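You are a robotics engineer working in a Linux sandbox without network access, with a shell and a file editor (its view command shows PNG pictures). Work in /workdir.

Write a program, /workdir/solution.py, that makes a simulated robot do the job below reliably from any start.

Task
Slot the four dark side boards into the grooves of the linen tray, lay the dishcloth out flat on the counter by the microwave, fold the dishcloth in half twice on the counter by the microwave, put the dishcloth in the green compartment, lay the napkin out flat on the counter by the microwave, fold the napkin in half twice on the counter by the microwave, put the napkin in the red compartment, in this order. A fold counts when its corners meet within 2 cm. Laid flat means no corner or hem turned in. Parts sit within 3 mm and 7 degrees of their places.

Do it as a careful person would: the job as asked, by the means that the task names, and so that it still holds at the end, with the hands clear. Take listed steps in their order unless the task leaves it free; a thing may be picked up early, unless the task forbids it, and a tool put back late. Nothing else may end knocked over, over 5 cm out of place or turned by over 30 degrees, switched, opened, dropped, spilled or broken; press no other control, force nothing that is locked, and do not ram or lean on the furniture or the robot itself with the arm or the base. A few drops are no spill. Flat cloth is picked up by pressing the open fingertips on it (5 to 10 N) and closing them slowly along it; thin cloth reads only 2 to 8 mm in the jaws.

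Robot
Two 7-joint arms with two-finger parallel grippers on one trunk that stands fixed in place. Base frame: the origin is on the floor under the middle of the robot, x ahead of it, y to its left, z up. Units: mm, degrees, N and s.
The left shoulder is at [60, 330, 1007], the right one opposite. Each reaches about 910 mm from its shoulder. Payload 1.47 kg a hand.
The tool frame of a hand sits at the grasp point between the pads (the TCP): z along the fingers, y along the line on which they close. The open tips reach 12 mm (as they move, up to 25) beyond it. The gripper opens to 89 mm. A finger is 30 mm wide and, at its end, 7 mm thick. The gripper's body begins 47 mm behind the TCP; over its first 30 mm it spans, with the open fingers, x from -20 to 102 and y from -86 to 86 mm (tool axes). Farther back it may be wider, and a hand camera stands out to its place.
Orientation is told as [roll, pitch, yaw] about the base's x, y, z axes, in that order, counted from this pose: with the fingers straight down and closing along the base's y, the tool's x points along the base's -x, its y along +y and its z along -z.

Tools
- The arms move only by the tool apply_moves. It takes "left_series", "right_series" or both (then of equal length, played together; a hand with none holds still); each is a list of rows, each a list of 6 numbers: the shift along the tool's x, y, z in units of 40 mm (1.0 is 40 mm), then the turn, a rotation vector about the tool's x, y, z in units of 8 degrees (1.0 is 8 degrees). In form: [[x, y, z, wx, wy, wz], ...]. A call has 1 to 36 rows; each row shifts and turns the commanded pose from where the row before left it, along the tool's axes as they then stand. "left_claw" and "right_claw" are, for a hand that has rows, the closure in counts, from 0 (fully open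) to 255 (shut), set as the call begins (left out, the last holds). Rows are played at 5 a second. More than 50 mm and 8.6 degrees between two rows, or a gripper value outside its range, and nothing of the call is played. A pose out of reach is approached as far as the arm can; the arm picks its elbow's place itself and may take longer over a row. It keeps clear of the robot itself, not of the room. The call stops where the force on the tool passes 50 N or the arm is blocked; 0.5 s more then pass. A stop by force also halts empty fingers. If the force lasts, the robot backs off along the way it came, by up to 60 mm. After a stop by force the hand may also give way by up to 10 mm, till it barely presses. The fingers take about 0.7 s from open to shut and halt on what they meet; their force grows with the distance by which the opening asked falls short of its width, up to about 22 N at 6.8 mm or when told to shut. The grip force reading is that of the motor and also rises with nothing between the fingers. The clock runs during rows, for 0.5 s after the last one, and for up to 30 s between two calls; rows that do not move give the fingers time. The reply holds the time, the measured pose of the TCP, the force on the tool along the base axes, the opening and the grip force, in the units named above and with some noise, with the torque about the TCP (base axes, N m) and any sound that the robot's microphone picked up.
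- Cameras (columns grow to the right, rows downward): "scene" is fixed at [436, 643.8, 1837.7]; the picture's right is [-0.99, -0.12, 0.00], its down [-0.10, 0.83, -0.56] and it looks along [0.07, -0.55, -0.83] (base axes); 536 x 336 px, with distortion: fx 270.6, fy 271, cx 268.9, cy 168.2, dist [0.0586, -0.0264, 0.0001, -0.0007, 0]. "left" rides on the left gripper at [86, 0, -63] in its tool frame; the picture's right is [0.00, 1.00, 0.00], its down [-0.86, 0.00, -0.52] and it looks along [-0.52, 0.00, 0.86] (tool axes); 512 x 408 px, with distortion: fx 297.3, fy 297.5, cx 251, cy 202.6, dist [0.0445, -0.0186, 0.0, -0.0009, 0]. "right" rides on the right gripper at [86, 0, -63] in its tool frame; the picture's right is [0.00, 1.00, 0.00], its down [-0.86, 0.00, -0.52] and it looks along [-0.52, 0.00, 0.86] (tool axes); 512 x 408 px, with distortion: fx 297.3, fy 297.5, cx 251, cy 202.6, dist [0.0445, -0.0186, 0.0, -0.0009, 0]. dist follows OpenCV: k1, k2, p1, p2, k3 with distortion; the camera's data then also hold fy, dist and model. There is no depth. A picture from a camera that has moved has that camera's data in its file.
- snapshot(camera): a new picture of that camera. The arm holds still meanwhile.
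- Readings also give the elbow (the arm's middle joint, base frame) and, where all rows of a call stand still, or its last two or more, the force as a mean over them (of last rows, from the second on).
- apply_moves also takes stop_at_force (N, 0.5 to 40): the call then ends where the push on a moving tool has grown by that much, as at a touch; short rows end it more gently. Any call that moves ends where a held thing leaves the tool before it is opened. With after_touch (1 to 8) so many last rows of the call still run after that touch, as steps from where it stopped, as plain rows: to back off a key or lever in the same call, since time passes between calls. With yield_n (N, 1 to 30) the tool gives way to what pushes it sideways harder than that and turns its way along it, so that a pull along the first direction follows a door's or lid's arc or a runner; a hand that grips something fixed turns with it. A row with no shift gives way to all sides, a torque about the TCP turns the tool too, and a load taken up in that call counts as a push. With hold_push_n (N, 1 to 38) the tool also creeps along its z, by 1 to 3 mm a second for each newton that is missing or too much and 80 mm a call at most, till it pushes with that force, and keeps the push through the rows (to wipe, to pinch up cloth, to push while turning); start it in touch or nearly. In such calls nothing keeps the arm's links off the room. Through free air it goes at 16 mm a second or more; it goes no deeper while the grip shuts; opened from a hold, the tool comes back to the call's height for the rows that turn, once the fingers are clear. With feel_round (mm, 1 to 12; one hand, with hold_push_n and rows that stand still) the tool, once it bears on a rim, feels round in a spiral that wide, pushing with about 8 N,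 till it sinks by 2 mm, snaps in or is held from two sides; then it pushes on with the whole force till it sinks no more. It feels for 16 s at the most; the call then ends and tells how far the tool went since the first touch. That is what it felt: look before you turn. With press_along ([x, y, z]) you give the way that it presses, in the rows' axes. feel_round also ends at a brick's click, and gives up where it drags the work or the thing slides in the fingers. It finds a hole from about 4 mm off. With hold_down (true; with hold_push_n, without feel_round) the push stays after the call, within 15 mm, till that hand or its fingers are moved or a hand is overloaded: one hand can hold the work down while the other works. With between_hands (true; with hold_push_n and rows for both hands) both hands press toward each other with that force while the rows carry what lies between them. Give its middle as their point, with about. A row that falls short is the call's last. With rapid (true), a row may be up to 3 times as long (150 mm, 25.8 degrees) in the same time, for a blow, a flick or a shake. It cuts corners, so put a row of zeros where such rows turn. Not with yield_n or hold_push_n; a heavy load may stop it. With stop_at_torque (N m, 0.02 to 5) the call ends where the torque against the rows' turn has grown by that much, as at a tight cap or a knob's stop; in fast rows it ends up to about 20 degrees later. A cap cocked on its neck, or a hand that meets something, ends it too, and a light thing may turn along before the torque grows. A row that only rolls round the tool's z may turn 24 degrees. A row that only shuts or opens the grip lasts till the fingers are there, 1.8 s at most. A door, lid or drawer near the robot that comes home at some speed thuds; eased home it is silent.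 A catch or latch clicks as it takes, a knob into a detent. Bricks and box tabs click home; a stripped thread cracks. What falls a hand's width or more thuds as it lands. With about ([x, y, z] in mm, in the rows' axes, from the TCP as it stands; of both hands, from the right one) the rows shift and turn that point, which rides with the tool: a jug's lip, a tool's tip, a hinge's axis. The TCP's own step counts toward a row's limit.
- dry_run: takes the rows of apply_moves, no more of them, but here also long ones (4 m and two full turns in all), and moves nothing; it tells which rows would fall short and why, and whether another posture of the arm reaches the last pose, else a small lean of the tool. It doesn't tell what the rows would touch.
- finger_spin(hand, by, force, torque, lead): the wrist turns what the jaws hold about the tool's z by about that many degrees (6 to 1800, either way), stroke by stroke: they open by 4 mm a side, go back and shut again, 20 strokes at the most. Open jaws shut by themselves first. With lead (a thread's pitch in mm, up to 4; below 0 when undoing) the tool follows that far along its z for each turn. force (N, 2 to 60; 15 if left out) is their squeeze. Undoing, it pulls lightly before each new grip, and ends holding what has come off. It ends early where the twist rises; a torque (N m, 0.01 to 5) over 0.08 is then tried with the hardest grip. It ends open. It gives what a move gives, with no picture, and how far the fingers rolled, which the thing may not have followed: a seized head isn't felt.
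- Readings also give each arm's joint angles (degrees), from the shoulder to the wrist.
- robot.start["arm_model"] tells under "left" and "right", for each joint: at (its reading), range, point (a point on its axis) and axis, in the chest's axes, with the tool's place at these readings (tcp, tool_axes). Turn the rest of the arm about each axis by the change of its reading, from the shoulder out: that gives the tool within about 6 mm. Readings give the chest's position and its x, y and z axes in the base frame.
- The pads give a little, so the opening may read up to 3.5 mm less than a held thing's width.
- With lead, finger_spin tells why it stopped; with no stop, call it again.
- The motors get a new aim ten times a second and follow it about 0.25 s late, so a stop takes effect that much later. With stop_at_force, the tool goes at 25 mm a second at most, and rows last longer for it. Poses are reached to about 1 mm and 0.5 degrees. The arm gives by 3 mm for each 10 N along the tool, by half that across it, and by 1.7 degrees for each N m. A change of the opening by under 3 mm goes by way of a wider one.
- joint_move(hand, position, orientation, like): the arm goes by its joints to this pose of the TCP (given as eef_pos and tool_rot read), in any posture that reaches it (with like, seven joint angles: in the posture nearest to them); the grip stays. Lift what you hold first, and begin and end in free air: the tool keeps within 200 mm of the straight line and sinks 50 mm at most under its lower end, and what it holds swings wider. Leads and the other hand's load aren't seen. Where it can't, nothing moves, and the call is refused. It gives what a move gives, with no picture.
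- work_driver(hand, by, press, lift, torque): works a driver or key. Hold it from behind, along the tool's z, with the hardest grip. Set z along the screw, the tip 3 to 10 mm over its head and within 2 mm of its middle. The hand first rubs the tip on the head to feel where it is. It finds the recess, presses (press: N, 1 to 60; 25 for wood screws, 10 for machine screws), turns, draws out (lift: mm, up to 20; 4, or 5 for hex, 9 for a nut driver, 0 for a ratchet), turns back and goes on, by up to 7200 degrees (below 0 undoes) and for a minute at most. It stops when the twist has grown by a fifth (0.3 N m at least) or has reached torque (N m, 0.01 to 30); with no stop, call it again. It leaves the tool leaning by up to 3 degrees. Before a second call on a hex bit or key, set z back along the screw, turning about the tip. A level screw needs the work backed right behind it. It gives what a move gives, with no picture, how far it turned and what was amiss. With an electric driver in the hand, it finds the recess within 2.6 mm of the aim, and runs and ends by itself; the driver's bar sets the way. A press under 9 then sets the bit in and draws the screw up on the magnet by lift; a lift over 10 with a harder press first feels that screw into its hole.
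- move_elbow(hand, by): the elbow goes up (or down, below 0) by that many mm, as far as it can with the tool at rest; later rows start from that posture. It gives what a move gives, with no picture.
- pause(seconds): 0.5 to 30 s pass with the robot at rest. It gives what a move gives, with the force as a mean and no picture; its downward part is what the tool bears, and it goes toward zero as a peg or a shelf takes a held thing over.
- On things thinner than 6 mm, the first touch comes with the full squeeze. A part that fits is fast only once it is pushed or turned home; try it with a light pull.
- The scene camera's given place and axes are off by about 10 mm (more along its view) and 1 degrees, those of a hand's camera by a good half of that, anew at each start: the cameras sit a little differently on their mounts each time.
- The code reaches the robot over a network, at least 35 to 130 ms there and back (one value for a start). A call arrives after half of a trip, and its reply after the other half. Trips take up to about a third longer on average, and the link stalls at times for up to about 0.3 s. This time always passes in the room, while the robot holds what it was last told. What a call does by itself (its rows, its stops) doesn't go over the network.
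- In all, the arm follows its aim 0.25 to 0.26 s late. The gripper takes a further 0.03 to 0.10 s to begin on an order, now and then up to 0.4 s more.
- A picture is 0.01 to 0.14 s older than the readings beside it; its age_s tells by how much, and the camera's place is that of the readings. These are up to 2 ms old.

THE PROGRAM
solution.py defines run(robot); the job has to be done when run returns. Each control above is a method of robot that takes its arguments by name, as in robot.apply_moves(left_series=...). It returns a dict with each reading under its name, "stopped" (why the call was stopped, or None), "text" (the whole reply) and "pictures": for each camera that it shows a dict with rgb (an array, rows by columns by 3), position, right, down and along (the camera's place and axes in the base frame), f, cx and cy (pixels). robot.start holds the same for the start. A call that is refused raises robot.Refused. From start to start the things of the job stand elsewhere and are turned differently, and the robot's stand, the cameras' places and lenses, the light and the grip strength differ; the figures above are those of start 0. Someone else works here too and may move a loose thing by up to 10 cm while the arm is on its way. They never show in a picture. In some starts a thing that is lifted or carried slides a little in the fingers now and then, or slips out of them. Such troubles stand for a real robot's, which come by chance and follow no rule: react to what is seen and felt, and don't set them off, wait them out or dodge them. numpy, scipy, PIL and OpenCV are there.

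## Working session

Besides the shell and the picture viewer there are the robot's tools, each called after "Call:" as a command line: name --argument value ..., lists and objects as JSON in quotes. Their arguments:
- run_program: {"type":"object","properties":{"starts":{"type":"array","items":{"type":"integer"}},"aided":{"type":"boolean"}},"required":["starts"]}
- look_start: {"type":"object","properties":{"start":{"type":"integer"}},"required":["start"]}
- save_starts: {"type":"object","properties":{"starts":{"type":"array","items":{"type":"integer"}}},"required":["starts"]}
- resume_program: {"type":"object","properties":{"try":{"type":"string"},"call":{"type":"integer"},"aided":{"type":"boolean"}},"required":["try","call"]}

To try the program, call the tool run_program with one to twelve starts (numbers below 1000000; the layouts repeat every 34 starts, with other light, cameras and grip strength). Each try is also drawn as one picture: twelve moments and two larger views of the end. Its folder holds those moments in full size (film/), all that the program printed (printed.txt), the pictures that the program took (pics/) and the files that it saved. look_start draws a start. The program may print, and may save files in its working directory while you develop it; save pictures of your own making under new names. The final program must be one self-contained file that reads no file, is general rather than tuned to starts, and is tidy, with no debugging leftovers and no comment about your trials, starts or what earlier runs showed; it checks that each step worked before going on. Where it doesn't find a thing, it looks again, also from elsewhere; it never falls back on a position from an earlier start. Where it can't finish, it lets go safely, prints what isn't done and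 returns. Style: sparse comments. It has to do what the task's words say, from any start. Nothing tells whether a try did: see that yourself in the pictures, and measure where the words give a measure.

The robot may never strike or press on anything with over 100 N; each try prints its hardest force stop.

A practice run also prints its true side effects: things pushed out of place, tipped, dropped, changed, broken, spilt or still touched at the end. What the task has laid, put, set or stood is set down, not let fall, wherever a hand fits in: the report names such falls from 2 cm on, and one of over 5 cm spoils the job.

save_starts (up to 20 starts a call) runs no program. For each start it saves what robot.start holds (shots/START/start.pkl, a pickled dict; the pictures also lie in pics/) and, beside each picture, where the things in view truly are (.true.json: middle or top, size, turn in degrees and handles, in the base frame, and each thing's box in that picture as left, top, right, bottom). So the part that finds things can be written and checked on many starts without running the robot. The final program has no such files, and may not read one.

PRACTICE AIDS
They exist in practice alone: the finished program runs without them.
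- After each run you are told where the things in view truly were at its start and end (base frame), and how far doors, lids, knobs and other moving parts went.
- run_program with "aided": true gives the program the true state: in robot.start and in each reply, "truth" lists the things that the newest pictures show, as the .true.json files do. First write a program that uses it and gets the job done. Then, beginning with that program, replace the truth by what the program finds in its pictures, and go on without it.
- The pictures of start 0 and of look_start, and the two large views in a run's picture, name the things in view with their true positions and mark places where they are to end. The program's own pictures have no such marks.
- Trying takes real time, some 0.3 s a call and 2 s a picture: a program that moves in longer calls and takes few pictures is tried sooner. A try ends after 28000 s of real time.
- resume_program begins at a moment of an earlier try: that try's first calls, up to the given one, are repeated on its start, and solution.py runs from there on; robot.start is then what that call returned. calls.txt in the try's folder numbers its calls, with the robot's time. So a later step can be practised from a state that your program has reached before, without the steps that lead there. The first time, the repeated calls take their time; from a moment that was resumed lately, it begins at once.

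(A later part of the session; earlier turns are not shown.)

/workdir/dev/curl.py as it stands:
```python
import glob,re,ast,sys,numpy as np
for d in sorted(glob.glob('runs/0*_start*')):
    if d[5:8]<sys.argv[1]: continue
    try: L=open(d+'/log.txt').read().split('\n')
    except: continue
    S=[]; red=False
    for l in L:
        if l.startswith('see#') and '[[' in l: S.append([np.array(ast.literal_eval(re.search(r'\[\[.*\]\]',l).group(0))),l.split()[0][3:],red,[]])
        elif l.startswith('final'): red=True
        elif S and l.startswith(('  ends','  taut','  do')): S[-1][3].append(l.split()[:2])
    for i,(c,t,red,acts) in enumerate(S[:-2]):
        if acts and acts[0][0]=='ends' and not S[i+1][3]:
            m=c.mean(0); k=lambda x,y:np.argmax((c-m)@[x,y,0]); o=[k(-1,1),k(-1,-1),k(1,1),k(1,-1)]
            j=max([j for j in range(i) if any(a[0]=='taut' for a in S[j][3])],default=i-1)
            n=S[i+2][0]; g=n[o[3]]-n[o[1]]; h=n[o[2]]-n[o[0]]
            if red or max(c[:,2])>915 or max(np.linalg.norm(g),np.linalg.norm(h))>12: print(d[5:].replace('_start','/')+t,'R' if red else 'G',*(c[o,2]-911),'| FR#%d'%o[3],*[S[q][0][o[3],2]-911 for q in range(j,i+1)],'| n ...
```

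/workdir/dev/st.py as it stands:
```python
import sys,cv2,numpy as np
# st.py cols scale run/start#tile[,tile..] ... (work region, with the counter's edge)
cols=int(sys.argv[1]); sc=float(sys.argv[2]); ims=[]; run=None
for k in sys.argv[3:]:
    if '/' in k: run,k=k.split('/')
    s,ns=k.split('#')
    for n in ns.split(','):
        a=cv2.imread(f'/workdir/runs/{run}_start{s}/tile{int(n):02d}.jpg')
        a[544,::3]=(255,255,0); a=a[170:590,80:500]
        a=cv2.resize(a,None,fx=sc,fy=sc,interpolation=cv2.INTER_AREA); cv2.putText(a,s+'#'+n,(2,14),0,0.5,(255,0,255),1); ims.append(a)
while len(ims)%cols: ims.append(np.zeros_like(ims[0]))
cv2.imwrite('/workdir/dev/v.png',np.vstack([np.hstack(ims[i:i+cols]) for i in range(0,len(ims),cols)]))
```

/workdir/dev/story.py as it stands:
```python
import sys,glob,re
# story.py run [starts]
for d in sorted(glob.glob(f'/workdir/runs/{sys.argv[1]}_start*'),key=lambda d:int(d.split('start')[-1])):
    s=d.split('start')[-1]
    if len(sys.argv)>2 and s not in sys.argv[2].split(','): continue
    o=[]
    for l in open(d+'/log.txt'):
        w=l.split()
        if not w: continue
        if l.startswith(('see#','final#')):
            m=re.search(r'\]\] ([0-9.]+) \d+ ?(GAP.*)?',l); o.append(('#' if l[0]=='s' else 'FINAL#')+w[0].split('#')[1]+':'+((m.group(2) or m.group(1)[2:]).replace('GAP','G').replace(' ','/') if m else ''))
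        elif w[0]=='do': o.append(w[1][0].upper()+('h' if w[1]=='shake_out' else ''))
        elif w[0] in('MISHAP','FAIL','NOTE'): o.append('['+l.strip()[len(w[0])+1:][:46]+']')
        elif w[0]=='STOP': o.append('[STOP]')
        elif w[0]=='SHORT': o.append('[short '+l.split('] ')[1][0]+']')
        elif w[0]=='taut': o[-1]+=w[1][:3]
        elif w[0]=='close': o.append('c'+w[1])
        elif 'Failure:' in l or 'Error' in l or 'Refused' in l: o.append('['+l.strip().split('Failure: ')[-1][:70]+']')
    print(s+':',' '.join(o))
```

Call:
run_program --starts '[409,410,411,413,415,422,424,429,433,436,438,441]' --aided true

```text
start 409: the program ran to its end; ended at 773 s after 516 calls; force stops 0; side effects: none; picture: runs/074_start409/film.png
truly, at the start (base frame, mm): side board middle [502.0, -380.0, 942.0], turned -3.0 degrees; side board middle [500.0, -414.0, 942.0], turned -3.0 degrees; side board middle [498.0, -448.0, 942.0], turned -3.0 degrees; side board middle [496.0, -482.0, 942.0], turned -3.0 degrees; dishcloth middle [631.0, 150.0, 929.0], its own corners [[591.0, 243.0, 929.0], [699.0, 179.0, 911.0], [693.0, 146.0, 920.0], [516.0, 171.0, 911.0]], 26% lying open; counter by the microwave top [630.0, 250.0, 910.0], turned -90.0 degrees; green compartment top [502.0, -242.0, 926.0], turned -90.0 degrees; napkin middle [775.0, 393.0, 933.0], its own corners [[786.0, 369.0, 911.0], [751.0, 288.0, 913.0], [796.0, 324.0, 911.0], [776.0, 477.0, 911.0]], 20% lying open; red compartment top [502.0, -48.0, 926.0], turned -90.0 degrees; linen tray middle [505.0, -145.0, 933.0], turned -90.0 degrees; slotted rack middle [499.0, -431.0, 918.0], turned -93.0 degrees
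truly, at the end (base frame, mm): side board middle [599.0, -245.0, 942.0], turned 90.0 degrees; side board middle [598.0, -48.0, 942.0], turned 90.0 degrees; side board middle [502.0, 48.0, 942.0], turned 0.0 degrees; side board middle [502.0, -340.0, 942.0], turned 0.0 degrees; dishcloth middle [493.0, -239.0, 930.0], its own corners [[422.0, -176.0, 934.0], [428.0, -177.0, 936.0], [418.0, -174.0, 927.0], [419.0, -173.0, 928.0]], 27% lying open; counter by the microwave top [630.0, 250.0, 910.0], turned -90.0 degrees; green compartment top [501.0, -243.0, 926.0], turned -90.0 degrees; napkin middle [480.0, 217.0, 910.0], its own corners [[340.0, 295.0, 895.0], [351.0, 256.0, 881.0], [619.0, 293.0, 912.0], [628.0, 293.0, 911.0]], 52% lying open; red compartment top [501.0, -49.0, 926.0], turned -90.0 degrees; slotted rack middle [499.0, -427.0, 918.0], turned -94.0 degrees; cheddar strip middle [457.0, -572.0, 920.0], turned -2.0 degrees; cheddar strip middle [553.0, -572.0, 920.0], turned 2.0 degrees; linen tray middle [504.0, -146.0, 933.0], turned -90.0 degrees; ham strip middle [457.0, -644.0, 921.0], turned -2.0 degrees; bread slice middle [712.0, -269.0, 928.0]; ham strip middle [553.0, -644.0, 921.0], turned 2.0 degrees
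truly, parts that move: microwave power dial turns from 0 (shut) to 180 (open) degrees: 180 at the start, 180 to 180 on the way, 180 at the end; microwave timer dial turns from 0 (shut) to 300 (open) degrees: 0 at the start, 0 to 0 on the way, 0 at the end; microwave door turns from 0 (shut) to 100 (open) degrees: 0 at the start, 0 to 0 on the way, 0 at the end; left cabinet drawer slides from 0 (shut) to 475 (open) mm: 0 at the start, 0 to 0 on the way, 0 at the end

start 410: the program ran to its end; ended at 766 s after 499 calls; force stops 0; side effects: none; picture: runs/074_start410/film.png
truly, at the start (base frame, mm): side board middle [497.0, -388.0, 942.0], turned 5.0 degrees; side board middle [500.0, -422.0, 942.0], turned 5.0 degrees; side board middle [503.0, -456.0, 942.0], turned 5.0 degrees; side board middle [505.0, -490.0, 942.0], turned 5.0 degrees; dishcloth middle [631.0, 150.0, 929.0], its own corners [[591.0, 243.0, 929.0], [698.0, 179.0, 911.0], [693.0, 146.0, 920.0], [516.0, 171.0, 911.0]], 26% lying open; counter by the microwave top [630.0, 250.0, 910.0], turned -90.0 degrees; green compartment top [502.0, -242.0, 926.0], turned -90.0 degrees; napkin middle [775.0, 393.0, 933.0], its own corners [[786.0, 369.0, 911.0], [751.0, 288.0, 913.0], [796.0, 324.0, 911.0], [776.0, 477.0, 911.0]], 20% lying open; red compartment top [502.0, -48.0, 926.0], turned -90.0 degrees; linen tray middle [505.0, -145.0, 933.0], turned -90.0 degrees; slotted rack middle [501.0, -439.0, 918.0], turned -85.0 degrees
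truly, at the end (base frame, mm): side board middle [598.0, -245.0, 942.0], turned 90.0 degrees; side board middle [598.0, -49.0, 942.0], turned 90.0 degrees; side board middle [503.0, 48.0, 942.0], turned 0.0 degrees; side board middle [502.0, -341.0, 942.0], turned 0.0 degrees; dishcloth middle [501.0, -242.0, 930.0], its own corners [[433.0, -174.0, 935.0], [434.0, -177.0, 936.0], [434.0, -175.0, 938.0], [433.0, -173.0, 932.0]], 25% lying open; counter by the microwave top [630.0, 250.0, 910.0], turned -90.0 degrees; green compartment top [501.0, -244.0, 926.0], turned -90.0 degrees; napkin middle [499.0, -51.0, 929.0], its own corners [[427.0, 14.0, 931.0], [426.0, 12.0, 928.0], [427.0, 20.0, 928.0], [429.0, 21.0, 928.0]], 27% lying open; red compartment top [502.0, -50.0, 926.0], turned -90.0 degrees; slotted rack middle [502.0, -440.0, 918.0], turned -86.0 degrees; linen tray middle [505.0, -147.0, 933.0], turned -90.0 degrees; cheddar strip middle [457.0, -572.0, 920.0], turned -2.0 degrees; cheddar strip middle [553.0, -572.0, 920.0], turned 2.0 degrees; bread slice middle [710.0, -113.0, 928.0]; ham strip middle [457.0, -644.0, 921.0], turned -2.0 degrees; bread slice middle [712.0, -269.0, 928.0]
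truly, parts that move: microwave power dial turns from 0 (shut) to 180 (open) degrees: 180 at the start, 180 to 180 on the way, 180 at the end; microwave timer dial turns from 0 (shut) to 300 (open) degrees: 0 at the start, 0 to 0 on the way, 0 at the end; microwave door turns from 0 (shut) to 100 (open) degrees: 0 at the start, 0 to 0 on the way, 0 at the end; left cabinet drawer slides from 0 (shut) to 475 (open) mm: 0 at the start, 0 to 0 on the way, 0 at the end; middle cabinet drawer slides from 0 (shut) to 475 (open) mm: 0 at the start, 0 to 0 on the way, 0 at the end

start 411: the program ran to its end; ended at 688 s after 448 calls; force stops 0; side effects: none; picture: runs/074_start411/film.png
truly, at the start (base frame, mm): side board middle [530.0, -336.0, 942.0], turned 5.0 degrees; side board middle [533.0, -370.0, 942.0], turned 5.0 degrees; side board middle [536.0, -404.0, 942.0], turned 5.0 degrees; side board middle [539.0, -438.0, 942.0], turned 5.0 degrees; dishcloth middle [681.0, 200.0, 929.0], its own corners [[641.0, 293.0, 929.0], [749.0, 229.0, 911.0], [743.0, 196.0, 920.0], [566.0, 221.0, 911.0]], 26% lying open; counter by the microwave top [680.0, 300.0, 910.0], turned -90.0 degrees; green compartment top [552.0, -192.0, 926.0], turned -90.0 degrees; napkin middle [825.0, 443.0, 933.0], its own corners [[836.0, 419.0, 911.0], [801.0, 338.0, 913.0], [846.0, 374.0, 911.0], [826.0, 527.0, 911.0]], 20% lying open; red compartment top [552.0, 2.0, 926.0], turned -90.0 degrees; linen tray middle [555.0, -95.0, 933.0], turned -90.0 degrees; slotted rack middle [535.0, -387.0, 918.0], turned -85.0 degrees
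truly, at the end (base frame, mm): side board middle [648.0, -194.0, 942.0], turned 90.0 degrees; side board middle [649.0, 2.0, 942.0], turned 90.0 degrees; side board middle [553.0, 98.0, 942.0], turned 0.0 degrees; side board middle [551.0, -290.0, 942.0], turned 0.0 degrees; dishcloth middle [548.0, -191.0, 930.0], its own corners [[475.0, -129.0, 935.0], [477.0, -129.0, 937.0], [477.0, -126.0, 939.0], [479.0, -127.0, 931.0]], 26% lying open; counter by the microwave top [680.0, 300.0, 910.0], turned -90.0 degrees; green compartment top [551.0, -193.0, 926.0], turned -90.0 degrees; napkin middle [548.0, 2.0, 929.0], its own corners [[479.0, 70.0, 930.0], [477.0, 70.0, 928.0], [474.0, 67.0, 928.0], [472.0, 68.0, 927.0]], 26% lying open; red compartment top [552.0, 1.0, 926.0], turned -90.0 degrees; slotted rack middle [535.0, -388.0, 918.0], turned -85.0 degrees; linen tray middle [555.0, -96.0, 933.0], turned -90.0 degrees; cheddar strip middle [507.0, -522.0, 920.0], turned -2.0 degrees; cheddar strip middle [603.0, -522.0, 920.0], turned 2.0 degrees; ham strip middle [507.0, -594.0, 921.0], turned -2.0 degrees; bread slice middle [760.0, -63.0, 928.0]; ham strip middle [603.0, -594.0, 921.0], turned 2.0 degrees
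truly, parts that move: microwave power dial turns from 0 (shut) to 180 (open) degrees: 180 at the start, 180 to 180 on the way, 180 at the end; microwave timer dial turns from 0 (shut) to 300 (open) degrees: 0 at the start, 0 to 0 on the way, 0 at the end; microwave door turns from 0 (shut) to 100 (open) degrees: 0 at the start, 0 to 0 on the way, 0 at the end; left cabinet drawer slides from 0 (shut) to 475 (open) mm: 0 at the start, 0 to 0 on the way, 0 at the end

start 413: the program ran to its end; ended at 754 s after 482 calls; force stops 0; side effects: none; picture: runs/074_start413/film.png
truly, at the start (base frame, mm): side board middle [451.0, -331.0, 942.0], turned 4.0 degrees; side board middle [454.0, -365.0, 942.0], turned 4.0 degrees; side board middle [456.0, -399.0, 942.0], turned 4.0 degrees; side board middle [458.0, -433.0, 942.0], turned 4.0 degrees; dishcloth middle [581.0, 200.0, 929.0], its own corners [[541.0, 293.0, 929.0], [649.0, 229.0, 911.0], [643.0, 196.0, 920.0], [466.0, 221.0, 911.0]], 26% lying open; counter by the microwave top [580.0, 300.0, 910.0], turned -90.0 degrees; green compartment top [452.0, -192.0, 926.0], turned -90.0 degrees; napkin middle [725.0, 443.0, 933.0], its own corners [[736.0, 419.0, 911.0], [701.0, 338.0, 913.0], [746.0, 374.0, 911.0], [726.0, 527.0, 911.0]], 20% lying open; red compartment top [452.0, 2.0, 926.0], turned -90.0 degrees; linen tray middle [455.0, -95.0, 933.0], turned -90.0 degrees; slotted rack middle [455.0, -382.0, 918.0], turned -86.0 degrees; bread slice middle [660.0, -63.0, 928.0]; bread slice middle [662.0, -219.0, 928.0]; plastic board middle [720.0, -140.0, 915.0], turned -90.0 degrees
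truly, at the end (base frame, mm): side board middle [548.0, -194.0, 942.0], turned 90.0 degrees; side board middle [549.0, 1.0, 942.0], turned 90.0 degrees; side board middle [452.0, 97.0, 942.0], turned 0.0 degrees; side board middle [451.0, -290.0, 942.0], turned 0.0 degrees; dishcloth middle [439.0, -192.0, 931.0], its own corners [[369.0, -126.0, 930.0], [370.0, -131.0, 937.0], [371.0, -127.0, 938.0], [370.0, -123.0, 927.0]], 27% lying open; counter by the microwave top [580.0, 300.0, 910.0], turned -90.0 degrees; green compartment top [451.0, -193.0, 926.0], turned -90.0 degrees; napkin middle [492.0, 324.0, 911.0], its own corners [[336.0, 188.0, 911.0], [615.0, 169.0, 917.0], [648.0, 461.0, 911.0], [359.0, 466.0, 915.0]], 98% lying open; red compartment top [451.0, 1.0, 926.0], turned -90.0 degrees; slotted rack middle [455.0, -380.0, 918.0], turned -86.0 degrees; microwave door middle [868.0, 346.0, 1052.0], turned to 0.0 degrees (shut 0.0, open 100.0); cheddar strip middle [503.0, -522.0, 920.0], turned 2.0 degrees; cheddar strip middle [407.0, -522.0, 920.0], turned -2.0 degrees; ham strip middle [503.0, -594.0, 921.0], turned 2.0 degrees; ham strip middle [407.0, -594.0, 921.0], turned -2.0 degrees; filling tray middle [455.0, -630.0, 914.0], turned -90.0 degrees
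truly, parts that move: microwave door turns from 0 (shut) to 100 (open) degrees: 0 at the start, 0 to 0 on the way, 0 at the end; left cabinet drawer slides from 0 (shut) to 475 (open) mm: 0 at the start, 0 to 0 on the way, 0 at the end; microwave power dial turns from 0 (shut) to 180 (open) degrees: 180 at the start, 180 to 180 on the way, 180 at the end; microwave timer dial turns from 0 (shut) to 300 (open) degrees: 0 at the start, 0 to 0 on the way, 0 at the end; grill lid turns from 0 (shut) to 90 (open) degrees: -1.3 at the start, -1.3 to -1.3 on the way, -1.3 at the end

start 415: the program ran to its end; ended at 784 s after 505 calls; force stops 0; side effects: none; picture: runs/074_start415/film.png
truly, at the start (base frame, mm): side board middle [539.0, -344.0, 942.0], turned -2.0 degrees; side board middle [538.0, -378.0, 942.0], turned -2.0 degrees; side board middle [537.0, -412.0, 942.0], turned -2.0 degrees; side board middle [536.0, -446.0, 942.0], turned -2.0 degrees; dishcloth middle [681.0, 200.0, 929.0], its own corners [[641.0, 293.0, 929.0], [749.0, 229.0, 911.0], [743.0, 196.0, 920.0], [566.0, 221.0, 911.0]], 26% lying open; counter by the microwave top [680.0, 300.0, 910.0], turned -90.0 degrees; green compartment top [552.0, -192.0, 926.0], turned -90.0 degrees; napkin middle [825.0, 443.0, 933.0], its own corners [[836.0, 419.0, 911.0], [801.0, 338.0, 913.0], [846.0, 374.0, 911.0], [826.0, 527.0, 911.0]], 20% lying open; red compartment top [552.0, 2.0, 926.0], turned -90.0 degrees; linen tray middle [555.0, -95.0, 933.0], turned -90.0 degrees; slotted rack middle [538.0, -395.0, 918.0], turned -92.0 degrees
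truly, at the end (base frame, mm): side board middle [649.0, -195.0, 942.0], turned 90.0 degrees; side board middle [648.0, 1.0, 942.0], turned 90.0 degrees; side board middle [553.0, 97.0, 942.0], turned 0.0 degrees; side board middle [551.0, -291.0, 942.0], turned 0.0 degrees; dishcloth middle [548.0, -191.0, 930.0], its own corners [[476.0, -129.0, 930.0], [480.0, -128.0, 934.0], [478.0, -123.0, 927.0], [478.0, -125.0, 929.0]], 26% lying open; counter by the microwave top [680.0, 300.0, 910.0], turned -90.0 degrees; green compartment top [551.0, -194.0, 926.0], turned -90.0 degrees; napkin middle [513.0, 227.0, 913.0], its own corners [[447.0, 299.0, 917.0], [448.0, 296.0, 912.0], [447.0, 302.0, 911.0], [446.0, 300.0, 911.0]], 26% lying open; red compartment top [552.0, 0.0, 926.0], turned -90.0 degrees; slotted rack middle [538.0, -394.0, 918.0], turned -92.0 degrees; cheddar strip middle [507.0, -522.0, 920.0], turned -2.0 degrees; cheddar strip middle [603.0, -522.0, 920.0], turned 2.0 degrees; ham strip middle [507.0, -594.0, 921.0], turned -2.0 degrees; filling tray middle [555.0, -630.0, 914.0], turned -90.0 degrees; tomato slice middle [507.0, -666.0, 921.0], turned -2.0 degrees; left cabinet drawer middle [642.0, 255.0, 778.0], slid to 0.0 (shut 0.0, open 475.0)
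truly, parts that move: microwave power dial turns from 0 (shut) to 180 (open) degrees: 180 at the start, 180 to 180 on the way, 180 at the end; microwave timer dial turns from 0 (shut) to 300 (open) degrees: 0 at the start, 0 to 0 on the way, 0 at the end; microwave door turns from 0 (shut) to 100 (open) degrees: 0 at the start, 0 to 0 on the way, 0 at the end; left cabinet drawer slides from 0 (shut) to 475 (open) mm: 0 at the start, 0 to 0 on the way, 0 at the end; middle cabinet drawer slides from 0 (shut) to 475 (open) mm: 0 at the start, 0 to 0 on the way, 0 at the end

start 422: the program ran to its end; ended at 687 s after 434 calls; force stops 0; side effects: none; picture: runs/074_start422/film.png
truly, at the start (base frame, mm): side board middle [454.0, -439.0, 942.0], turned 5.0 degrees; side board middle [457.0, -473.0, 942.0], turned 5.0 degrees; side board middle [460.0, -507.0, 942.0], turned 5.0 degrees; side board middle [463.0, -540.0, 942.0], turned 5.0 degrees; dishcloth middle [581.0, 100.0, 929.0], its own corners [[541.0, 193.0, 929.0], [648.0, 129.0, 911.0], [643.0, 96.0, 920.0], [466.0, 121.0, 911.0]], 26% lying open; counter by the microwave top [580.0, 200.0, 910.0], turned -90.0 degrees; green compartment top [452.0, -292.0, 926.0], turned -90.0 degrees; napkin middle [725.0, 343.0, 933.0], its own corners [[736.0, 319.0, 911.0], [701.0, 238.0, 913.0], [746.0, 274.0, 911.0], [726.0, 427.0, 911.0]], 20% lying open; red compartment top [452.0, -98.0, 926.0], turned -90.0 degrees; linen tray middle [455.0, -195.0, 933.0], turned -90.0 degrees; slotted rack middle [458.0, -490.0, 918.0], turned -85.0 degrees; bread slice middle [660.0, -163.0, 928.0]; bread slice middle [662.0, -319.0, 928.0]
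truly, at the end (base frame, mm): side board middle [548.0, -295.0, 942.0], turned 90.0 degrees; side board middle [548.0, -99.0, 942.0], turned 90.0 degrees; side board middle [452.0, -3.0, 942.0], turned 0.0 degrees; side board middle [451.0, -391.0, 942.0], turned 0.0 degrees; dishcloth middle [442.0, -291.0, 930.0], its own corners [[374.0, -226.0, 935.0], [378.0, -226.0, 935.0], [374.0, -220.0, 927.0], [375.0, -221.0, 929.0]], 26% lying open; counter by the microwave top [580.0, 200.0, 910.0], turned -90.0 degrees; green compartment top [450.0, -294.0, 926.0], turned -90.0 degrees; napkin middle [443.0, -99.0, 929.0], its own corners [[374.0, -30.0, 937.0], [373.0, -36.0, 929.0], [370.0, -30.0, 929.0], [369.0, -31.0, 928.0]], 27% lying open; red compartment top [451.0, -100.0, 926.0], turned -90.0 degrees; linen tray middle [454.0, -197.0, 933.0], turned -90.0 degrees; slotted rack middle [458.0, -489.0, 918.0], turned -85.0 degrees; bread slice middle [662.0, -319.0, 928.0]; cheddar strip middle [503.0, -622.0, 920.0], turned 2.0 degrees; cheddar strip middle [407.0, -622.0, 920.0], turned -2.0 degrees; bread slice middle [660.0, -163.0, 928.0]; high heat spatula middle [750.0, -505.0, 926.0], turned 177.0 degrees
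truly, parts that move: microwave door turns from 0 (shut) to 100 (open) degrees: 0 at the start, 0 to 0 on the way, 0 at the end; microwave power dial turns from 0 (shut) to 180 (open) degrees: 180 at the start, 180 to 180 on the way, 180 at the end; left cabinet drawer slides from 0 (shut) to 475 (open) mm: 0 at the start, 0 to 0 on the way, 0 at the end; microwave timer dial turns from 0 (shut) to 300 (open) degrees: 0 at the start, 0 to 0 on the way, 0 at the end

start 424: the program ran to its end; ended at 647 s after 438 calls; force stops 0; side effects: none; picture: runs/074_start424/film.png
truly, at the start (base frame, mm): side board middle [497.0, -388.0, 942.0], turned 0.0 degrees; side board middle [497.0, -422.0, 942.0], turned 0.0 degrees; side board middle [497.0, -456.0, 942.0], turned 0.0 degrees; side board middle [496.0, -490.0, 942.0], turned 0.0 degrees; dishcloth middle [631.0, 150.0, 929.0], its own corners [[591.0, 243.0, 929.0], [698.0, 179.0, 911.0], [693.0, 146.0, 920.0], [516.0, 171.0, 911.0]], 26% lying open; counter by the microwave top [630.0, 250.0, 910.0], turned -90.0 degrees; green compartment top [502.0, -242.0, 926.0], turned -90.0 degrees; napkin middle [775.0, 393.0, 933.0], its own corners [[786.0, 369.0, 911.0], [751.0, 288.0, 913.0], [796.0, 324.0, 911.0], [776.0, 477.0, 911.0]], 20% lying open; red compartment top [502.0, -48.0, 926.0], turned -90.0 degrees; linen tray middle [505.0, -145.0, 933.0], turned -90.0 degrees; slotted rack middle [497.0, -439.0, 918.0], turned -90.0 degrees
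truly, at the end (base frame, mm): side board middle [600.0, -242.0, 942.0], turned 90.0 degrees; side board middle [595.0, -46.0, 942.0], turned 90.0 degrees; side board middle [501.0, 49.0, 942.0], turned 0.0 degrees; side board middle [503.0, -338.0, 942.0], turned 0.0 degrees; dishcloth middle [497.0, -237.0, 930.0], its own corners [[425.0, -179.0, 933.0], [429.0, -178.0, 935.0], [421.0, -172.0, 927.0], [421.0, -173.0, 929.0]], 27% lying open; counter by the microwave top [630.0, 250.0, 910.0], turned -90.0 degrees; green compartment top [503.0, -242.0, 926.0], turned -90.0 degrees; napkin middle [492.0, -44.0, 929.0], its own corners [[422.0, 21.0, 931.0], [420.0, 19.0, 929.0], [417.0, 20.0, 928.0], [415.0, 22.0, 927.0]], 26% lying open; red compartment top [501.0, -48.0, 926.0], turned -90.0 degrees; slotted rack middle [497.0, -441.0, 918.0], turned -90.0 degrees; linen tray middle [505.0, -145.0, 933.0], turned -90.0 degrees; cheddar strip middle [457.0, -572.0, 920.0], turned -2.0 degrees; cheddar strip middle [553.0, -572.0, 920.0], turned 2.0 degrees; bread slice middle [710.0, -113.0, 928.0]; ham strip middle [457.0, -644.0, 921.0], turned -2.0 degrees; ham strip middle [553.0, -644.0, 921.0], turned 2.0 degrees
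truly, parts that move: microwave power dial turns from 0 (shut) to 180 (open) degrees: 180 at the start, 180 to 180 on the way, 180 at the end; microwave timer dial turns from 0 (shut) to 300 (open) degrees: 0 at the start, 0 to 0 on the way, 0 at the end; microwave door turns from 0 (shut) to 100 (open) degrees: 0 at the start, 0 to 0 on the way, 0 at the end; microwave turntable turns from 0 (shut) to 90 (open) degrees: 0 at the start, 0 to 0 on the way, 0 at the end; left cabinet drawer slides from 0 (shut) to 475 (open) mm: 0 at the start, 0 to 0 on the way, 0 at the end

start 429: the program ran to its end; ended at 757 s after 495 calls; force stops 0; side effects: none; picture: runs/074_start429/film.png
truly, at the start (base frame, mm): side board middle [505.0, -385.0, 942.0], turned 2.0 degrees; side board middle [507.0, -419.0, 942.0], turned 2.0 degrees; side board middle [508.0, -453.0, 942.0], turned 2.0 degrees; side board middle [510.0, -487.0, 942.0], turned 2.0 degrees; dishcloth middle [631.0, 150.0, 929.0], its own corners [[591.0, 243.0, 929.0], [699.0, 179.0, 911.0], [693.0, 146.0, 920.0], [516.0, 171.0, 911.0]], 26% lying open; counter by the microwave top [630.0, 250.0, 910.0], turned -90.0 degrees; green compartment top [502.0, -242.0, 926.0], turned -90.0 degrees; napkin middle [775.0, 393.0, 933.0], its own corners [[786.0, 369.0, 911.0], [751.0, 288.0, 913.0], [796.0, 324.0, 911.0], [776.0, 477.0, 911.0]], 20% lying open; red compartment top [502.0, -48.0, 926.0], turned -90.0 degrees; linen tray middle [505.0, -145.0, 933.0], turned -90.0 degrees; slotted rack middle [507.0, -436.0, 918.0], turned -88.0 degrees
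truly, at the end (base frame, mm): side board middle [598.0, -246.0, 942.0], turned 90.0 degrees; side board middle [599.0, -51.0, 942.0], turned 90.0 degrees; side board middle [503.0, 46.0, 942.0], turned 0.0 degrees; side board middle [501.0, -342.0, 942.0], turned 0.0 degrees; dishcloth middle [502.0, -247.0, 931.0], its own corners [[432.0, -184.0, 936.0], [437.0, -177.0, 937.0], [437.0, -175.0, 939.0], [434.0, -181.0, 932.0]], 26% lying open; counter by the microwave top [630.0, 250.0, 910.0], turned -90.0 degrees; green compartment top [501.0, -245.0, 926.0], turned -90.0 degrees; napkin middle [500.0, -52.0, 929.0], its own corners [[432.0, 17.0, 934.0], [430.0, 16.0, 928.0], [425.0, 13.0, 928.0], [423.0, 15.0, 927.0]], 26% lying open; red compartment top [502.0, -51.0, 926.0], turned -90.0 degrees; slotted rack middle [507.0, -441.0, 918.0], turned -88.0 degrees; linen tray middle [504.0, -148.0, 933.0], turned -90.0 degrees; cheddar strip middle [457.0, -572.0, 920.0], turned -2.0 degrees; cheddar strip middle [553.0, -572.0, 920.0], turned 2.0 degrees; bread slice middle [710.0, -113.0, 928.0]; ham strip middle [457.0, -644.0, 921.0], turned -2.0 degrees; ham strip middle [553.0, -644.0, 921.0], turned 2.0 degrees
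truly, parts that move: microwave power dial turns from 0 (shut) to 180 (open) degrees: 180 at the start, 180 to 180 on the way, 180 at the end; middle cabinet drawer slides from 0 (shut) to 475 (open) mm: 0 at the start, 0 to 0 on the way, 0 at the end; microwave timer dial turns from 0 (shut) to 300 (open) degrees: 0 at the start, 0 to 0 on the way, 0 at the end; left cabinet drawer slides from 0 (shut) to 475 (open) mm: 0 at the start, 0 to 0 on the way, 0 at the end; microwave door turns from 0 (shut) to 100 (open) degrees: 0 at the start, 0 to 0 on the way, 0 at the end

start 433: the program ran to its end; ended at 778 s after 490 calls; force stops 0; side effects: none; picture: runs/074_start433/film.png
truly, at the start (base frame, mm): side board middle [547.0, -339.0, 942.0], turned -6.0 degrees; side board middle [543.0, -373.0, 942.0], turned -6.0 degrees; side board middle [539.0, -407.0, 942.0], turned -6.0 degrees; side board middle [536.0, -441.0, 942.0], turned -6.0 degrees; dishcloth middle [681.0, 200.0, 929.0], its own corners [[641.0, 293.0, 929.0], [749.0, 229.0, 911.0], [743.0, 196.0, 920.0], [566.0, 221.0, 911.0]], 26% lying open; counter by the microwave top [680.0, 300.0, 910.0], turned -90.0 degrees; green compartment top [552.0, -192.0, 926.0], turned -90.0 degrees; napkin middle [825.0, 443.0, 933.0], its own corners [[836.0, 419.0, 911.0], [801.0, 338.0, 913.0], [846.0, 374.0, 911.0], [826.0, 527.0, 911.0]], 20% lying open; red compartment top [552.0, 2.0, 926.0], turned -90.0 degrees; linen tray middle [555.0, -95.0, 933.0], turned -90.0 degrees; slotted rack middle [541.0, -390.0, 918.0], turned -96.0 degrees
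truly, at the end (base frame, mm): side board middle [649.0, -196.0, 942.0], turned 90.0 degrees; side board middle [649.0, 1.0, 942.0], turned 90.0 degrees; side board middle [553.0, 97.0, 942.0], turned 0.0 degrees; side board middle [552.0, -292.0, 942.0], turned 0.0 degrees; dishcloth middle [557.0, -178.0, 935.0], its own corners [[486.0, -131.0, 934.0], [487.0, -126.0, 943.0], [486.0, -125.0, 945.0], [490.0, -109.0, 935.0]], 25% lying open; counter by the microwave top [680.0, 300.0, 910.0], turned -90.0 degrees; green compartment top [551.0, -195.0, 926.0], turned -90.0 degrees; napkin middle [547.0, 5.0, 929.0], its own corners [[476.0, 72.0, 938.0], [475.0, 70.0, 930.0], [474.0, 72.0, 929.0], [476.0, 73.0, 929.0]], 25% lying open; red compartment top [552.0, -1.0, 926.0], turned -90.0 degrees; slotted rack middle [542.0, -389.0, 918.0], turned -96.0 degrees; linen tray middle [555.0, -98.0, 933.0], turned -90.0 degrees; cheddar strip middle [507.0, -522.0, 920.0], turned -2.0 degrees; cheddar strip middle [603.0, -522.0, 920.0], turned 2.0 degrees; ham strip middle [507.0, -594.0, 921.0], turned -2.0 degrees; bread slice middle [760.0, -63.0, 928.0]; filling tray middle [555.0, -630.0, 914.0], turned -90.0 degrees
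truly, parts that move: microwave power dial turns from 0 (shut) to 180 (open) degrees: 180 at the start, 180 to 180 on the way, 180 at the end; microwave timer dial turns from 0 (shut) to 300 (open) degrees: 0 at the start, 0 to 0 on the way, 0 at the end; microwave door turns from 0 (shut) to 100 (open) degrees: 0 at the start, 0 to 0 on the way, 0 at the end; left cabinet drawer slides from 0 (shut) to 475 (open) mm: 0 at the start, 0 to 0 on the way, 0 at the end

start 436: the program ran to its end; ended at 648 s after 431 calls; force stops 0; side effects: none; picture: runs/074_start436/film.png
truly, at the start (base frame, mm): side board middle [507.0, -382.0, 942.0], turned -2.0 degrees; side board middle [506.0, -416.0, 942.0], turned -2.0 degrees; side board middle [504.0, -450.0, 942.0], turned -2.0 degrees; side board middle [503.0, -484.0, 942.0], turned -2.0 degrees; dishcloth middle [631.0, 150.0, 929.0], its own corners [[591.0, 243.0, 929.0], [698.0, 179.0, 911.0], [693.0, 146.0, 920.0], [516.0, 171.0, 911.0]], 26% lying open; counter by the microwave top [630.0, 250.0, 910.0], turned -90.0 degrees; green compartment top [502.0, -242.0, 926.0], turned -90.0 degrees; napkin middle [775.0, 393.0, 933.0], its own corners [[786.0, 369.0, 911.0], [751.0, 288.0, 913.0], [796.0, 324.0, 911.0], [776.0, 477.0, 911.0]], 20% lying open; red compartment top [502.0, -48.0, 926.0], turned -90.0 degrees; linen tray middle [505.0, -145.0, 933.0], turned -90.0 degrees; slotted rack middle [505.0, -433.0, 918.0], turned -92.0 degrees
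truly, at the end (base frame, mm): side board middle [599.0, -243.0, 942.0], turned 90.0 degrees; side board middle [599.0, -46.0, 942.0], turned 90.0 degrees; side board middle [502.0, 49.0, 942.0], turned 0.0 degrees; side board middle [502.0, -340.0, 942.0], turned 0.0 degrees; dishcloth middle [496.0, -242.0, 930.0], its own corners [[425.0, -179.0, 933.0], [430.0, -180.0, 935.0], [424.0, -174.0, 927.0], [424.0, -175.0, 929.0]], 27% lying open; counter by the microwave top [630.0, 250.0, 910.0], turned -90.0 degrees; green compartment top [502.0, -242.0, 926.0], turned -90.0 degrees; napkin middle [494.0, -47.0, 929.0], its own corners [[426.0, 23.0, 933.0], [423.0, 21.0, 929.0], [420.0, 20.0, 927.0], [421.0, 19.0, 927.0]], 27% lying open; red compartment top [502.0, -48.0, 926.0], turned -90.0 degrees; slotted rack middle [505.0, -433.0, 918.0], turned -92.0 degrees; linen tray middle [505.0, -145.0, 933.0], turned -90.0 degrees; cheddar strip middle [457.0, -572.0, 920.0], turned -2.0 degrees; cheddar strip middle [553.0, -572.0, 920.0], turned 2.0 degrees; bread slice middle [710.0, -113.0, 928.0]; ham strip middle [457.0, -644.0, 921.0], turned -2.0 degrees; ham strip middle [553.0, -644.0, 921.0], turned 2.0 degrees
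truly, parts that move: microwave power dial turns from 0 (shut) to 180 (open) degrees: 180 at the start, 180 to 180 on the way, 180 at the end; middle cabinet drawer slides from 0 (shut) to 475 (open) mm: 0 at the start, 0 to 0 on the way, 0 at the end; microwave timer dial turns from 0 (shut) to 300 (open) degrees: 0 at the start, 0 to 0 on the way, 0 at the end; microwave door turns from 0 (shut) to 100 (open) degrees: 0 at the start, 0 to 0 on the way, 0 at the end; left cabinet drawer slides from 0 (shut) to 475 (open) mm: 0 at the start, 0 to 0 on the way, 0 at the end

start 438: the program ran to its end; ended at 754 s after 508 calls; force stops 0; side effects: none; picture: runs/074_start438/film.png
truly, at the start (base frame, mm): side board middle [452.0, -337.0, 942.0], turned 0.0 degrees; side board middle [452.0, -371.0, 942.0], turned 0.0 degrees; side board middle [452.0, -405.0, 942.0], turned 0.0 degrees; side board middle [452.0, -439.0, 942.0], turned 0.0 degrees; dishcloth middle [581.0, 200.0, 929.0], its own corners [[541.0, 293.0, 929.0], [649.0, 229.0, 911.0], [643.0, 196.0, 920.0], [466.0, 221.0, 911.0]], 26% lying open; counter by the microwave top [580.0, 300.0, 910.0], turned -90.0 degrees; green compartment top [452.0, -192.0, 926.0], turned -90.0 degrees; napkin middle [725.0, 443.0, 933.0], its own corners [[736.0, 419.0, 911.0], [701.0, 338.0, 913.0], [746.0, 374.0, 911.0], [726.0, 527.0, 911.0]], 20% lying open; red compartment top [452.0, 2.0, 926.0], turned -90.0 degrees; linen tray middle [455.0, -95.0, 933.0], turned -90.0 degrees; bread slice middle [660.0, -63.0, 928.0]; slotted rack middle [452.0, -388.0, 918.0], turned -90.0 degrees; bread slice middle [662.0, -219.0, 928.0]
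truly, at the end (base frame, mm): side board middle [549.0, -194.0, 942.0], turned 90.0 degrees; side board middle [549.0, 1.0, 942.0], turned 90.0 degrees; side board middle [453.0, 97.0, 942.0], turned 0.0 degrees; side board middle [451.0, -291.0, 942.0], turned 0.0 degrees; dishcloth middle [447.0, -188.0, 930.0], its own corners [[375.0, -126.0, 933.0], [381.0, -126.0, 935.0], [372.0, -123.0, 927.0], [372.0, -124.0, 929.0]], 27% lying open; counter by the microwave top [580.0, 300.0, 910.0], turned -90.0 degrees; green compartment top [451.0, -193.0, 926.0], turned -90.0 degrees; napkin middle [477.0, 219.0, 912.0], its own corners [[625.0, 281.0, 912.0], [624.0, 288.0, 911.0], [330.0, 295.0, 913.0], [333.0, 289.0, 913.0]], 52% lying open; red compartment top [452.0, 1.0, 926.0], turned -90.0 degrees; microwave power dial middle [840.0, 116.0, 1105.0], turned to 180.0 degrees (shut 0.0, open 180.0); microwave timer dial middle [840.0, 116.0, 1008.0], turned to 0.0 degrees (shut 0.0, open 300.0); slotted rack middle [452.0, -385.0, 918.0], turned -90.0 degrees; bread slice middle [660.0, -63.0, 928.0]; microwave door middle [868.0, 346.0, 1052.0], turned to 0.0 degrees (shut 0.0, open 100.0); cheddar strip middle [503.0, -522.0, 920.0], turned 2.0 degrees; cheddar strip middle [407.0, -522.0, 920.0], turned -2.0 degrees
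truly, parts that move: microwave door turns from 0 (shut) to 100 (open) degrees: 0 at the start, 0 to 0 on the way, 0 at the end; left cabinet drawer slides from 0 (shut) to 475 (open) mm: 0 at the start, 0 to 0 on the way, 0 at the end; microwave timer dial turns from 0 (shut) to 300 (open) degrees: 0 at the start, 0 to 0 on the way, 0 at the end; microwave power dial turns from 0 (shut) to 180 (open) degrees: 180 at the start, 180 to 180 on the way, 180 at the end

start 441: the program ran to its end; ended at 741 s after 488 calls; force stops 0; side effects: none; picture: runs/074_start441/film.png
truly, at the start (base frame, mm): side board middle [516.0, -280.0, 942.0], turned 2.0 degrees; side board middle [517.0, -314.0, 942.0], turned 2.0 degrees; side board middle [518.0, -348.0, 942.0], turned 2.0 degrees; side board middle [520.0, -382.0, 942.0], turned 2.0 degrees; dishcloth middle [631.0, 250.0, 929.0], its own corners [[591.0, 343.0, 929.0], [699.0, 279.0, 911.0], [693.0, 246.0, 920.0], [516.0, 271.0, 911.0]], 26% lying open; counter by the microwave top [630.0, 350.0, 910.0], turned -90.0 degrees; green compartment top [502.0, -142.0, 926.0], turned -90.0 degrees; napkin middle [775.0, 493.0, 933.0], its own corners [[786.0, 469.0, 911.0], [751.0, 388.0, 913.0], [796.0, 424.0, 911.0], [776.0, 577.0, 911.0]], 20% lying open; red compartment top [502.0, 52.0, 926.0], turned -90.0 degrees; linen tray middle [505.0, -45.0, 933.0], turned -90.0 degrees
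truly, at the end (base frame, mm): side board middle [598.0, -143.0, 942.0], turned 90.0 degrees; side board middle [599.0, 52.0, 942.0], turned 90.0 degrees; side board middle [502.0, 149.0, 942.0], turned 0.0 degrees; side board middle [502.0, -239.0, 942.0], turned 0.0 degrees; dishcloth middle [494.0, -139.0, 930.0], its own corners [[426.0, -70.0, 929.0], [421.0, -73.0, 930.0], [421.0, -75.0, 934.0], [426.0, -82.0, 935.0]], 27% lying open; counter by the microwave top [630.0, 350.0, 910.0], turned -90.0 degrees; green compartment top [501.0, -142.0, 926.0], turned -90.0 degrees; napkin middle [459.0, 269.0, 913.0], its own corners [[394.0, 341.0, 911.0], [395.0, 339.0, 923.0], [389.0, 342.0, 922.0], [396.0, 341.0, 911.0]], 26% lying open; red compartment top [502.0, 52.0, 926.0], turned -90.0 degrees; cheddar strip middle [457.0, -472.0, 920.0], turned -2.0 degrees; slotted rack middle [518.0, -331.0, 918.0], turned -88.0 degrees; cheddar strip middle [553.0, -472.0, 920.0], turned 2.0 degrees; ham strip middle [457.0, -544.0, 921.0], turned -2.0 degrees; ham strip middle [553.0, -544.0, 921.0], turned 2.0 degrees; filling tray middle [505.0, -580.0, 914.0], turned -90.0 degrees; tomato slice middle [457.0, -616.0, 921.0], turned -2.0 degrees
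truly, parts that move: left cabinet drawer slides from 0 (shut) to 475 (open) mm: 0 at the start, 0 to 0 on the way, 0 at the end; microwave power dial turns from 0 (shut) to 180 (open) degrees: 180 at the start, 180 to 180 on the way, 180 at the end; microwave door turns from 0 (shut) to 100 (open) degrees: 0 at the start, 0 to 0 on the way, 0 at the end; middle cabinet drawer slides from 0 (shut) to 475 (open) mm: 0 at the start, 0 to 0 on the way, 0 at the end; microwave timer dial turns from 0 (shut) to 300 (open) degrees: 0 at the start, 0 to 0 on the way, 0 at the end
```

```bash
cd /workdir && python3 dev/story.py 074
```

```text
409: #1:26 D #2:71 S310 #3:96 I I #4:99 I I #5:98 #6:G2/7/9 #7:G2/3/9 [0] #9:G4/13 [0] [in 0.94 81] FINAL#10:G4/13 #11:20 D #12:28 S305 #13:96 I I #14:97 I I #15:97 #16:G2/12/33 #17:G2/9/33 [1385] [a layer was missed] #18:G2/9/37 #19:G2/9/36 [807] [a layer was missed] #20:G2/9/42 #21:G2/9/39 [792] [a layer was missed] #22:G2/9/38 #23:G2/9/40 [886] [a layer was missed] [time]
410: #1:26 D #2:64 D #3:84 S288 #4:97 I I #5:99 I I #6:00 #7:G2/4/5 #8:G2/1/4 [0] #10:G4/7 [0] [in 0.95 73] FINAL#11:G4/6 #12:20 D #13:28 S207 #14:68 S322 #15:97 I I #16:98 I I #17:97 #18:G2/5/13 #19:G2/3/14 [0] #21:G4/12 [1367] [a layer was missed] #22:G4/10 #23:G4/10 [0] [in 0.94 82] FINAL#24:G4/9
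411: #1:26 D #2:72 S D #3:80 S301 #4:96 I I #5:00 I I #6:99 #7:G2/4/9 #8:G2/3/5 [0] #10:G4/8 [0] [in 0.94 77] FINAL#11:G4/8 #12:20 D #13:28 S300 #14:95 I I #15:97 I I #16:98 #17:G2/3/8 #18:G2/3/4 [0] #20:G4/6 [0] [in 0.95 80] FINAL#21:G4/7
413: #1:26 D [STOP] [stopped in row 4 (left hand): the held thing l] #2:27 D #3:37 D #4:49 D #5:51 S272 #6:65 D #7:71 S301 #8:97 I I #9:98 I I #10:98 S303 #11:98 I I #12:99 I I #13:00 #14:G2/10/18 #15:G2/5/17 [0] #17:G4/18 [0] [in 0.96 82] FINAL#18:G4/12 #19:20 D #20:28 S198 #21:67 S311 #22:97 I I [time]
415: #1:26 D #2:61 D #3:61 S S310 #4:74 D #5:84 S301 #6:99 I I #7:00 I I #8:00 S310 #9:98 I I #10:00 I [STOP] I #11:00 #12:G2/7/11 #13:G2/6/7 [0] #15:G4/8 [0] [in 0.93 77] FINAL#16:G4/8 #17:20 D #18:29 S295 #19:96 I I #20:98 I I #21:98 #22:G2/6/7 #23:G2/2/5 [0] [time]
422: #1:26 D #2:71 S310 #3:96 I I #4:00 I I #5:98 #6:G2/7/11 #7:G2/5/7 [0] #9:G4/12 [0] [in 0.94 79] FINAL#10:G4/10 #11:20 D #12:28 S307 #13:95 I I #14:98 I I #15:98 #16:G2/4/11 #17:G2/3/11 [0] #19:G4/11 [0] [in 0.96 81] FINAL#20:G4/10
424: #1:26 D #2:71 S310 #3:96 I I #4:97 I [STOP] I #5:98 #6:G2/9/9 #7:G2/4/7 [0] #9:G4/11 [0] [in 0.94 80] FINAL#10:G4/12 #11:20 D #12:28 S307 #13:96 I I #14:98 I I #15:98 #16:G2/4/6 #17:G2/2/4 [0] #19:G4/4 [0] [in 0.94 85] FINAL#20:G4/8
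429: [offset None] [offset None] #1:26 D #2:66 D #3:81 S310 #4:00 I I #5:00 I I [STOP] #6:00 #7:G2/3/7 #8:G2/3/6 [0] #10:G4/8 [0] [in 0.96 76] FINAL#11:G4/10 #12:20 D #13:27 D #14:37 S305 #15:95 I I #16:97 I I #17:98 #18:G2/8/12 #19:G2/3/9 [0] #21:G4/9 [0] [in 0.95 79] FINAL#22:G4/11
433: [offset None] [offset None] #1:26 D #2:71 S D #3:80 S301 #4:98 I [STOP] I #5:00 I I #6:00 #7:G2/8/11 #8:G2/5/7 [0] #10:G4/14 [316] [in 0.91 86] FINAL#11:G4/22 #12:20 D #13:28 S201 #14:63 S309 #15:97 I I [STOP] I #16:98 I I #17:99 #18:G2/8/9 #19:G2/6/8 [0] #21:G4/9 [0] [in 0.95 79] FINAL#22:G4/9
436: #1:26 D #2:71 S301 #3:98 I I #4:98 I I #5:98 #6:G2/6/10 #7:G2/4/6 [0] #9:G4/10 [0] [in 0.94 77] FINAL#10:G4/11 #11:20 D #12:28 S301 #13:96 I I #14:98 I I #15:98 #16:G2/4/7 #17:G2/2/2 [0] #19:G4/5 [0] [in 0.96 81] FINAL#20:G4/9
438: #1:26 D #2:71 S308 #3:96 I I #4:97 I I #5:98 #6:G2/9/9 #7:G2/3/6 [0] #9:G4/8 [0] [in 0.94 79] FINAL#10:G4/12 #11:20 D #12:27 S307 #13:96 I I #14:97 I I #15:97 I #16:98 S283 #17:98 I I #18:99 I [STOP] I #19:99 I #20:99 S322 #21:98 I I I #22:98 I I #23:97 [time]
441: #1:26 D #2:71 S D #3:80 S301 #4:98 I I #5:98 I I [STOP] #6:99 [a hem is bunched in the fingers] #7:98 S301 #8:98 I I #9:00 I I #10:98 #11:G2/3/6 #12:G2/1/7 [0] #14:G4/15 [0] [in 0.94 81] FINAL#15:G4/13 #16:20 D #17:28 S [flips -1 1]322 #18:98 I I #19:00 I I #20:00 #21:G2/7/15 #22:G2/5/9 [0] [time]
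```

```bash
cd /workdir && python3 dev/curl.py 074 | cut -c1-200; grep -h "^see#1[2-7]\|flat?" runs/074_start409/log.txt | tail -9| cut -c1-170; grep "flat?" runs/074_start438/log.txt | tail -11; python3 dev/st.py 5 0.5 074/409#12,13,14,15,17 074/438#14,15,16,20,23 074/433#10,11 074/410#13,17 074/413#13
```

```text
074/409#15 R 0 0 0 4 | FR#1 0 5 6 4 | near -10 -32 1 far -9 1 1
074/410#17 R 3 0 0 13 | FR#1 9 16 13 13 | near -3 -1 -1 far 13 5 4
074/411#16 R 0 0 0 10 | FR#1 0 14 13 10 | near -2 -1 -3 far -3 -3 0
074/413#13 G 9 0 0 0 | FR#1 0 0 0 0 | near 0 -5 -1 far 5 -11 -12
074/415#21 R 0 0 0 9 | FR#1 0 8 10 9 | near 0 -3 -5 far 0 -2 0
074/422#15 R 0 0 0 5 | FR#1 2 9 7 5 | near 2 -5 -10 far 3 -1 0
074/424#15 R 0 0 0 9 | FR#1 0 12 9 9 | near -2 -3 -2 far -2 -2 0
074/429#6 G 0 0 6 0 | FR#1 0 0 0 0 | near 1 -3 -1 far 6 -3 -1
074/429#17 R 0 0 0 12 | FR#1 0 11 10 12 | near 1 -2 -9 far -1 -3 0
074/433#17 R 1 0 0 4 | FR#1 9 7 5 4 | near 0 -2 -8 far 6 -3 0
074/436#15 R 0 0 0 7 | FR#1 0 8 7 7 | near 0 -1 -2 far 1 -2 0
074/441#20 R 0 9 0 0 | FR#2 0 1 0 0 | near -8 4 -4 far -3 -4 -2
see#12 t 436.80 21646 [[535, 197, 911], [387, 132, 911], [581, 142, 911], [567, 324, 911]] 0.28 964 
see#13 t 477.50 79728 [[419, 94, 911], [696, 135, 916], [670, 408, 911], [381, 387, 911]] 0.96 921 
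  flat? 282 [280.0, 278.0] dent 7 dark 0.77 [4, 3, 2, 11]
see#14 t 501.90 80508 [[423, 88, 911], [707, 122, 917], [679, 405, 911], [391, 380, 911]] 0.97 918 
  flat? 284 [284.0, 281.0] dent 6 dark 0.85 [3, 3, 1, 7]
see#15 t 526.70 80997 [[426, 92, 911], [711, 122, 915], [689, 413, 911], [397, 385, 911]] 0.97 918 
  flat? 285 [285.0, 285.0] dent 8 dark 0.86 [3, 3, 1, 2]
see#16 t 559.60 40629 [[376, 297, 911], [369, 264, 911], [664, 276, 913], [669, 287, 911]] 0.51 938 GAP2 12 33
see#17 t 573.80 41399 [[380, 296, 911], [370, 264, 912], [665, 276, 912], [674, 275, 911]] 0.53 924 GAP2 9 33
  flat? 284 [277.0, 280.0] dent 7 dark 0.74 [3, 1, 15, 11]
  flat? 286 [279.0, 286.0] dent 6 dark 0.82 [3, 1, 11, 5]
  flat? 286 [279.0, 286.0] dent 8 dark 0.84 [3, 0, 12, 6]
  flat? 287 [280.0, 286.0] dent 6 dark 0.85 [3, 1, 13, 5]
  flat? 287 [284.0, 274.0] dent 4 dark 0.80 [5, 2, 8, 20]
  flat? 288 [288.0, 276.0] dent 4 dark 0.89 [4, 1, 4, 17]
  flat? 289 [288.0, 276.0] dent 6 dark 0.89 [4, 1, 4, 18]
  flat? 289 [288.0, 276.0] dent 4 dark 0.89 [5, 1, 3, 17]
  flat? 287 [280.0, 288.0] dent 7 dark 0.61 [9, 5, 4, -3]
  flat? 288 [285.0, 288.0] dent 6 dark 0.69 [6, 5, 0, -3]
  flat? 289 [284.0, 289.0] dent 7 dark 0.76 [5, 5, 2, -1]
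```

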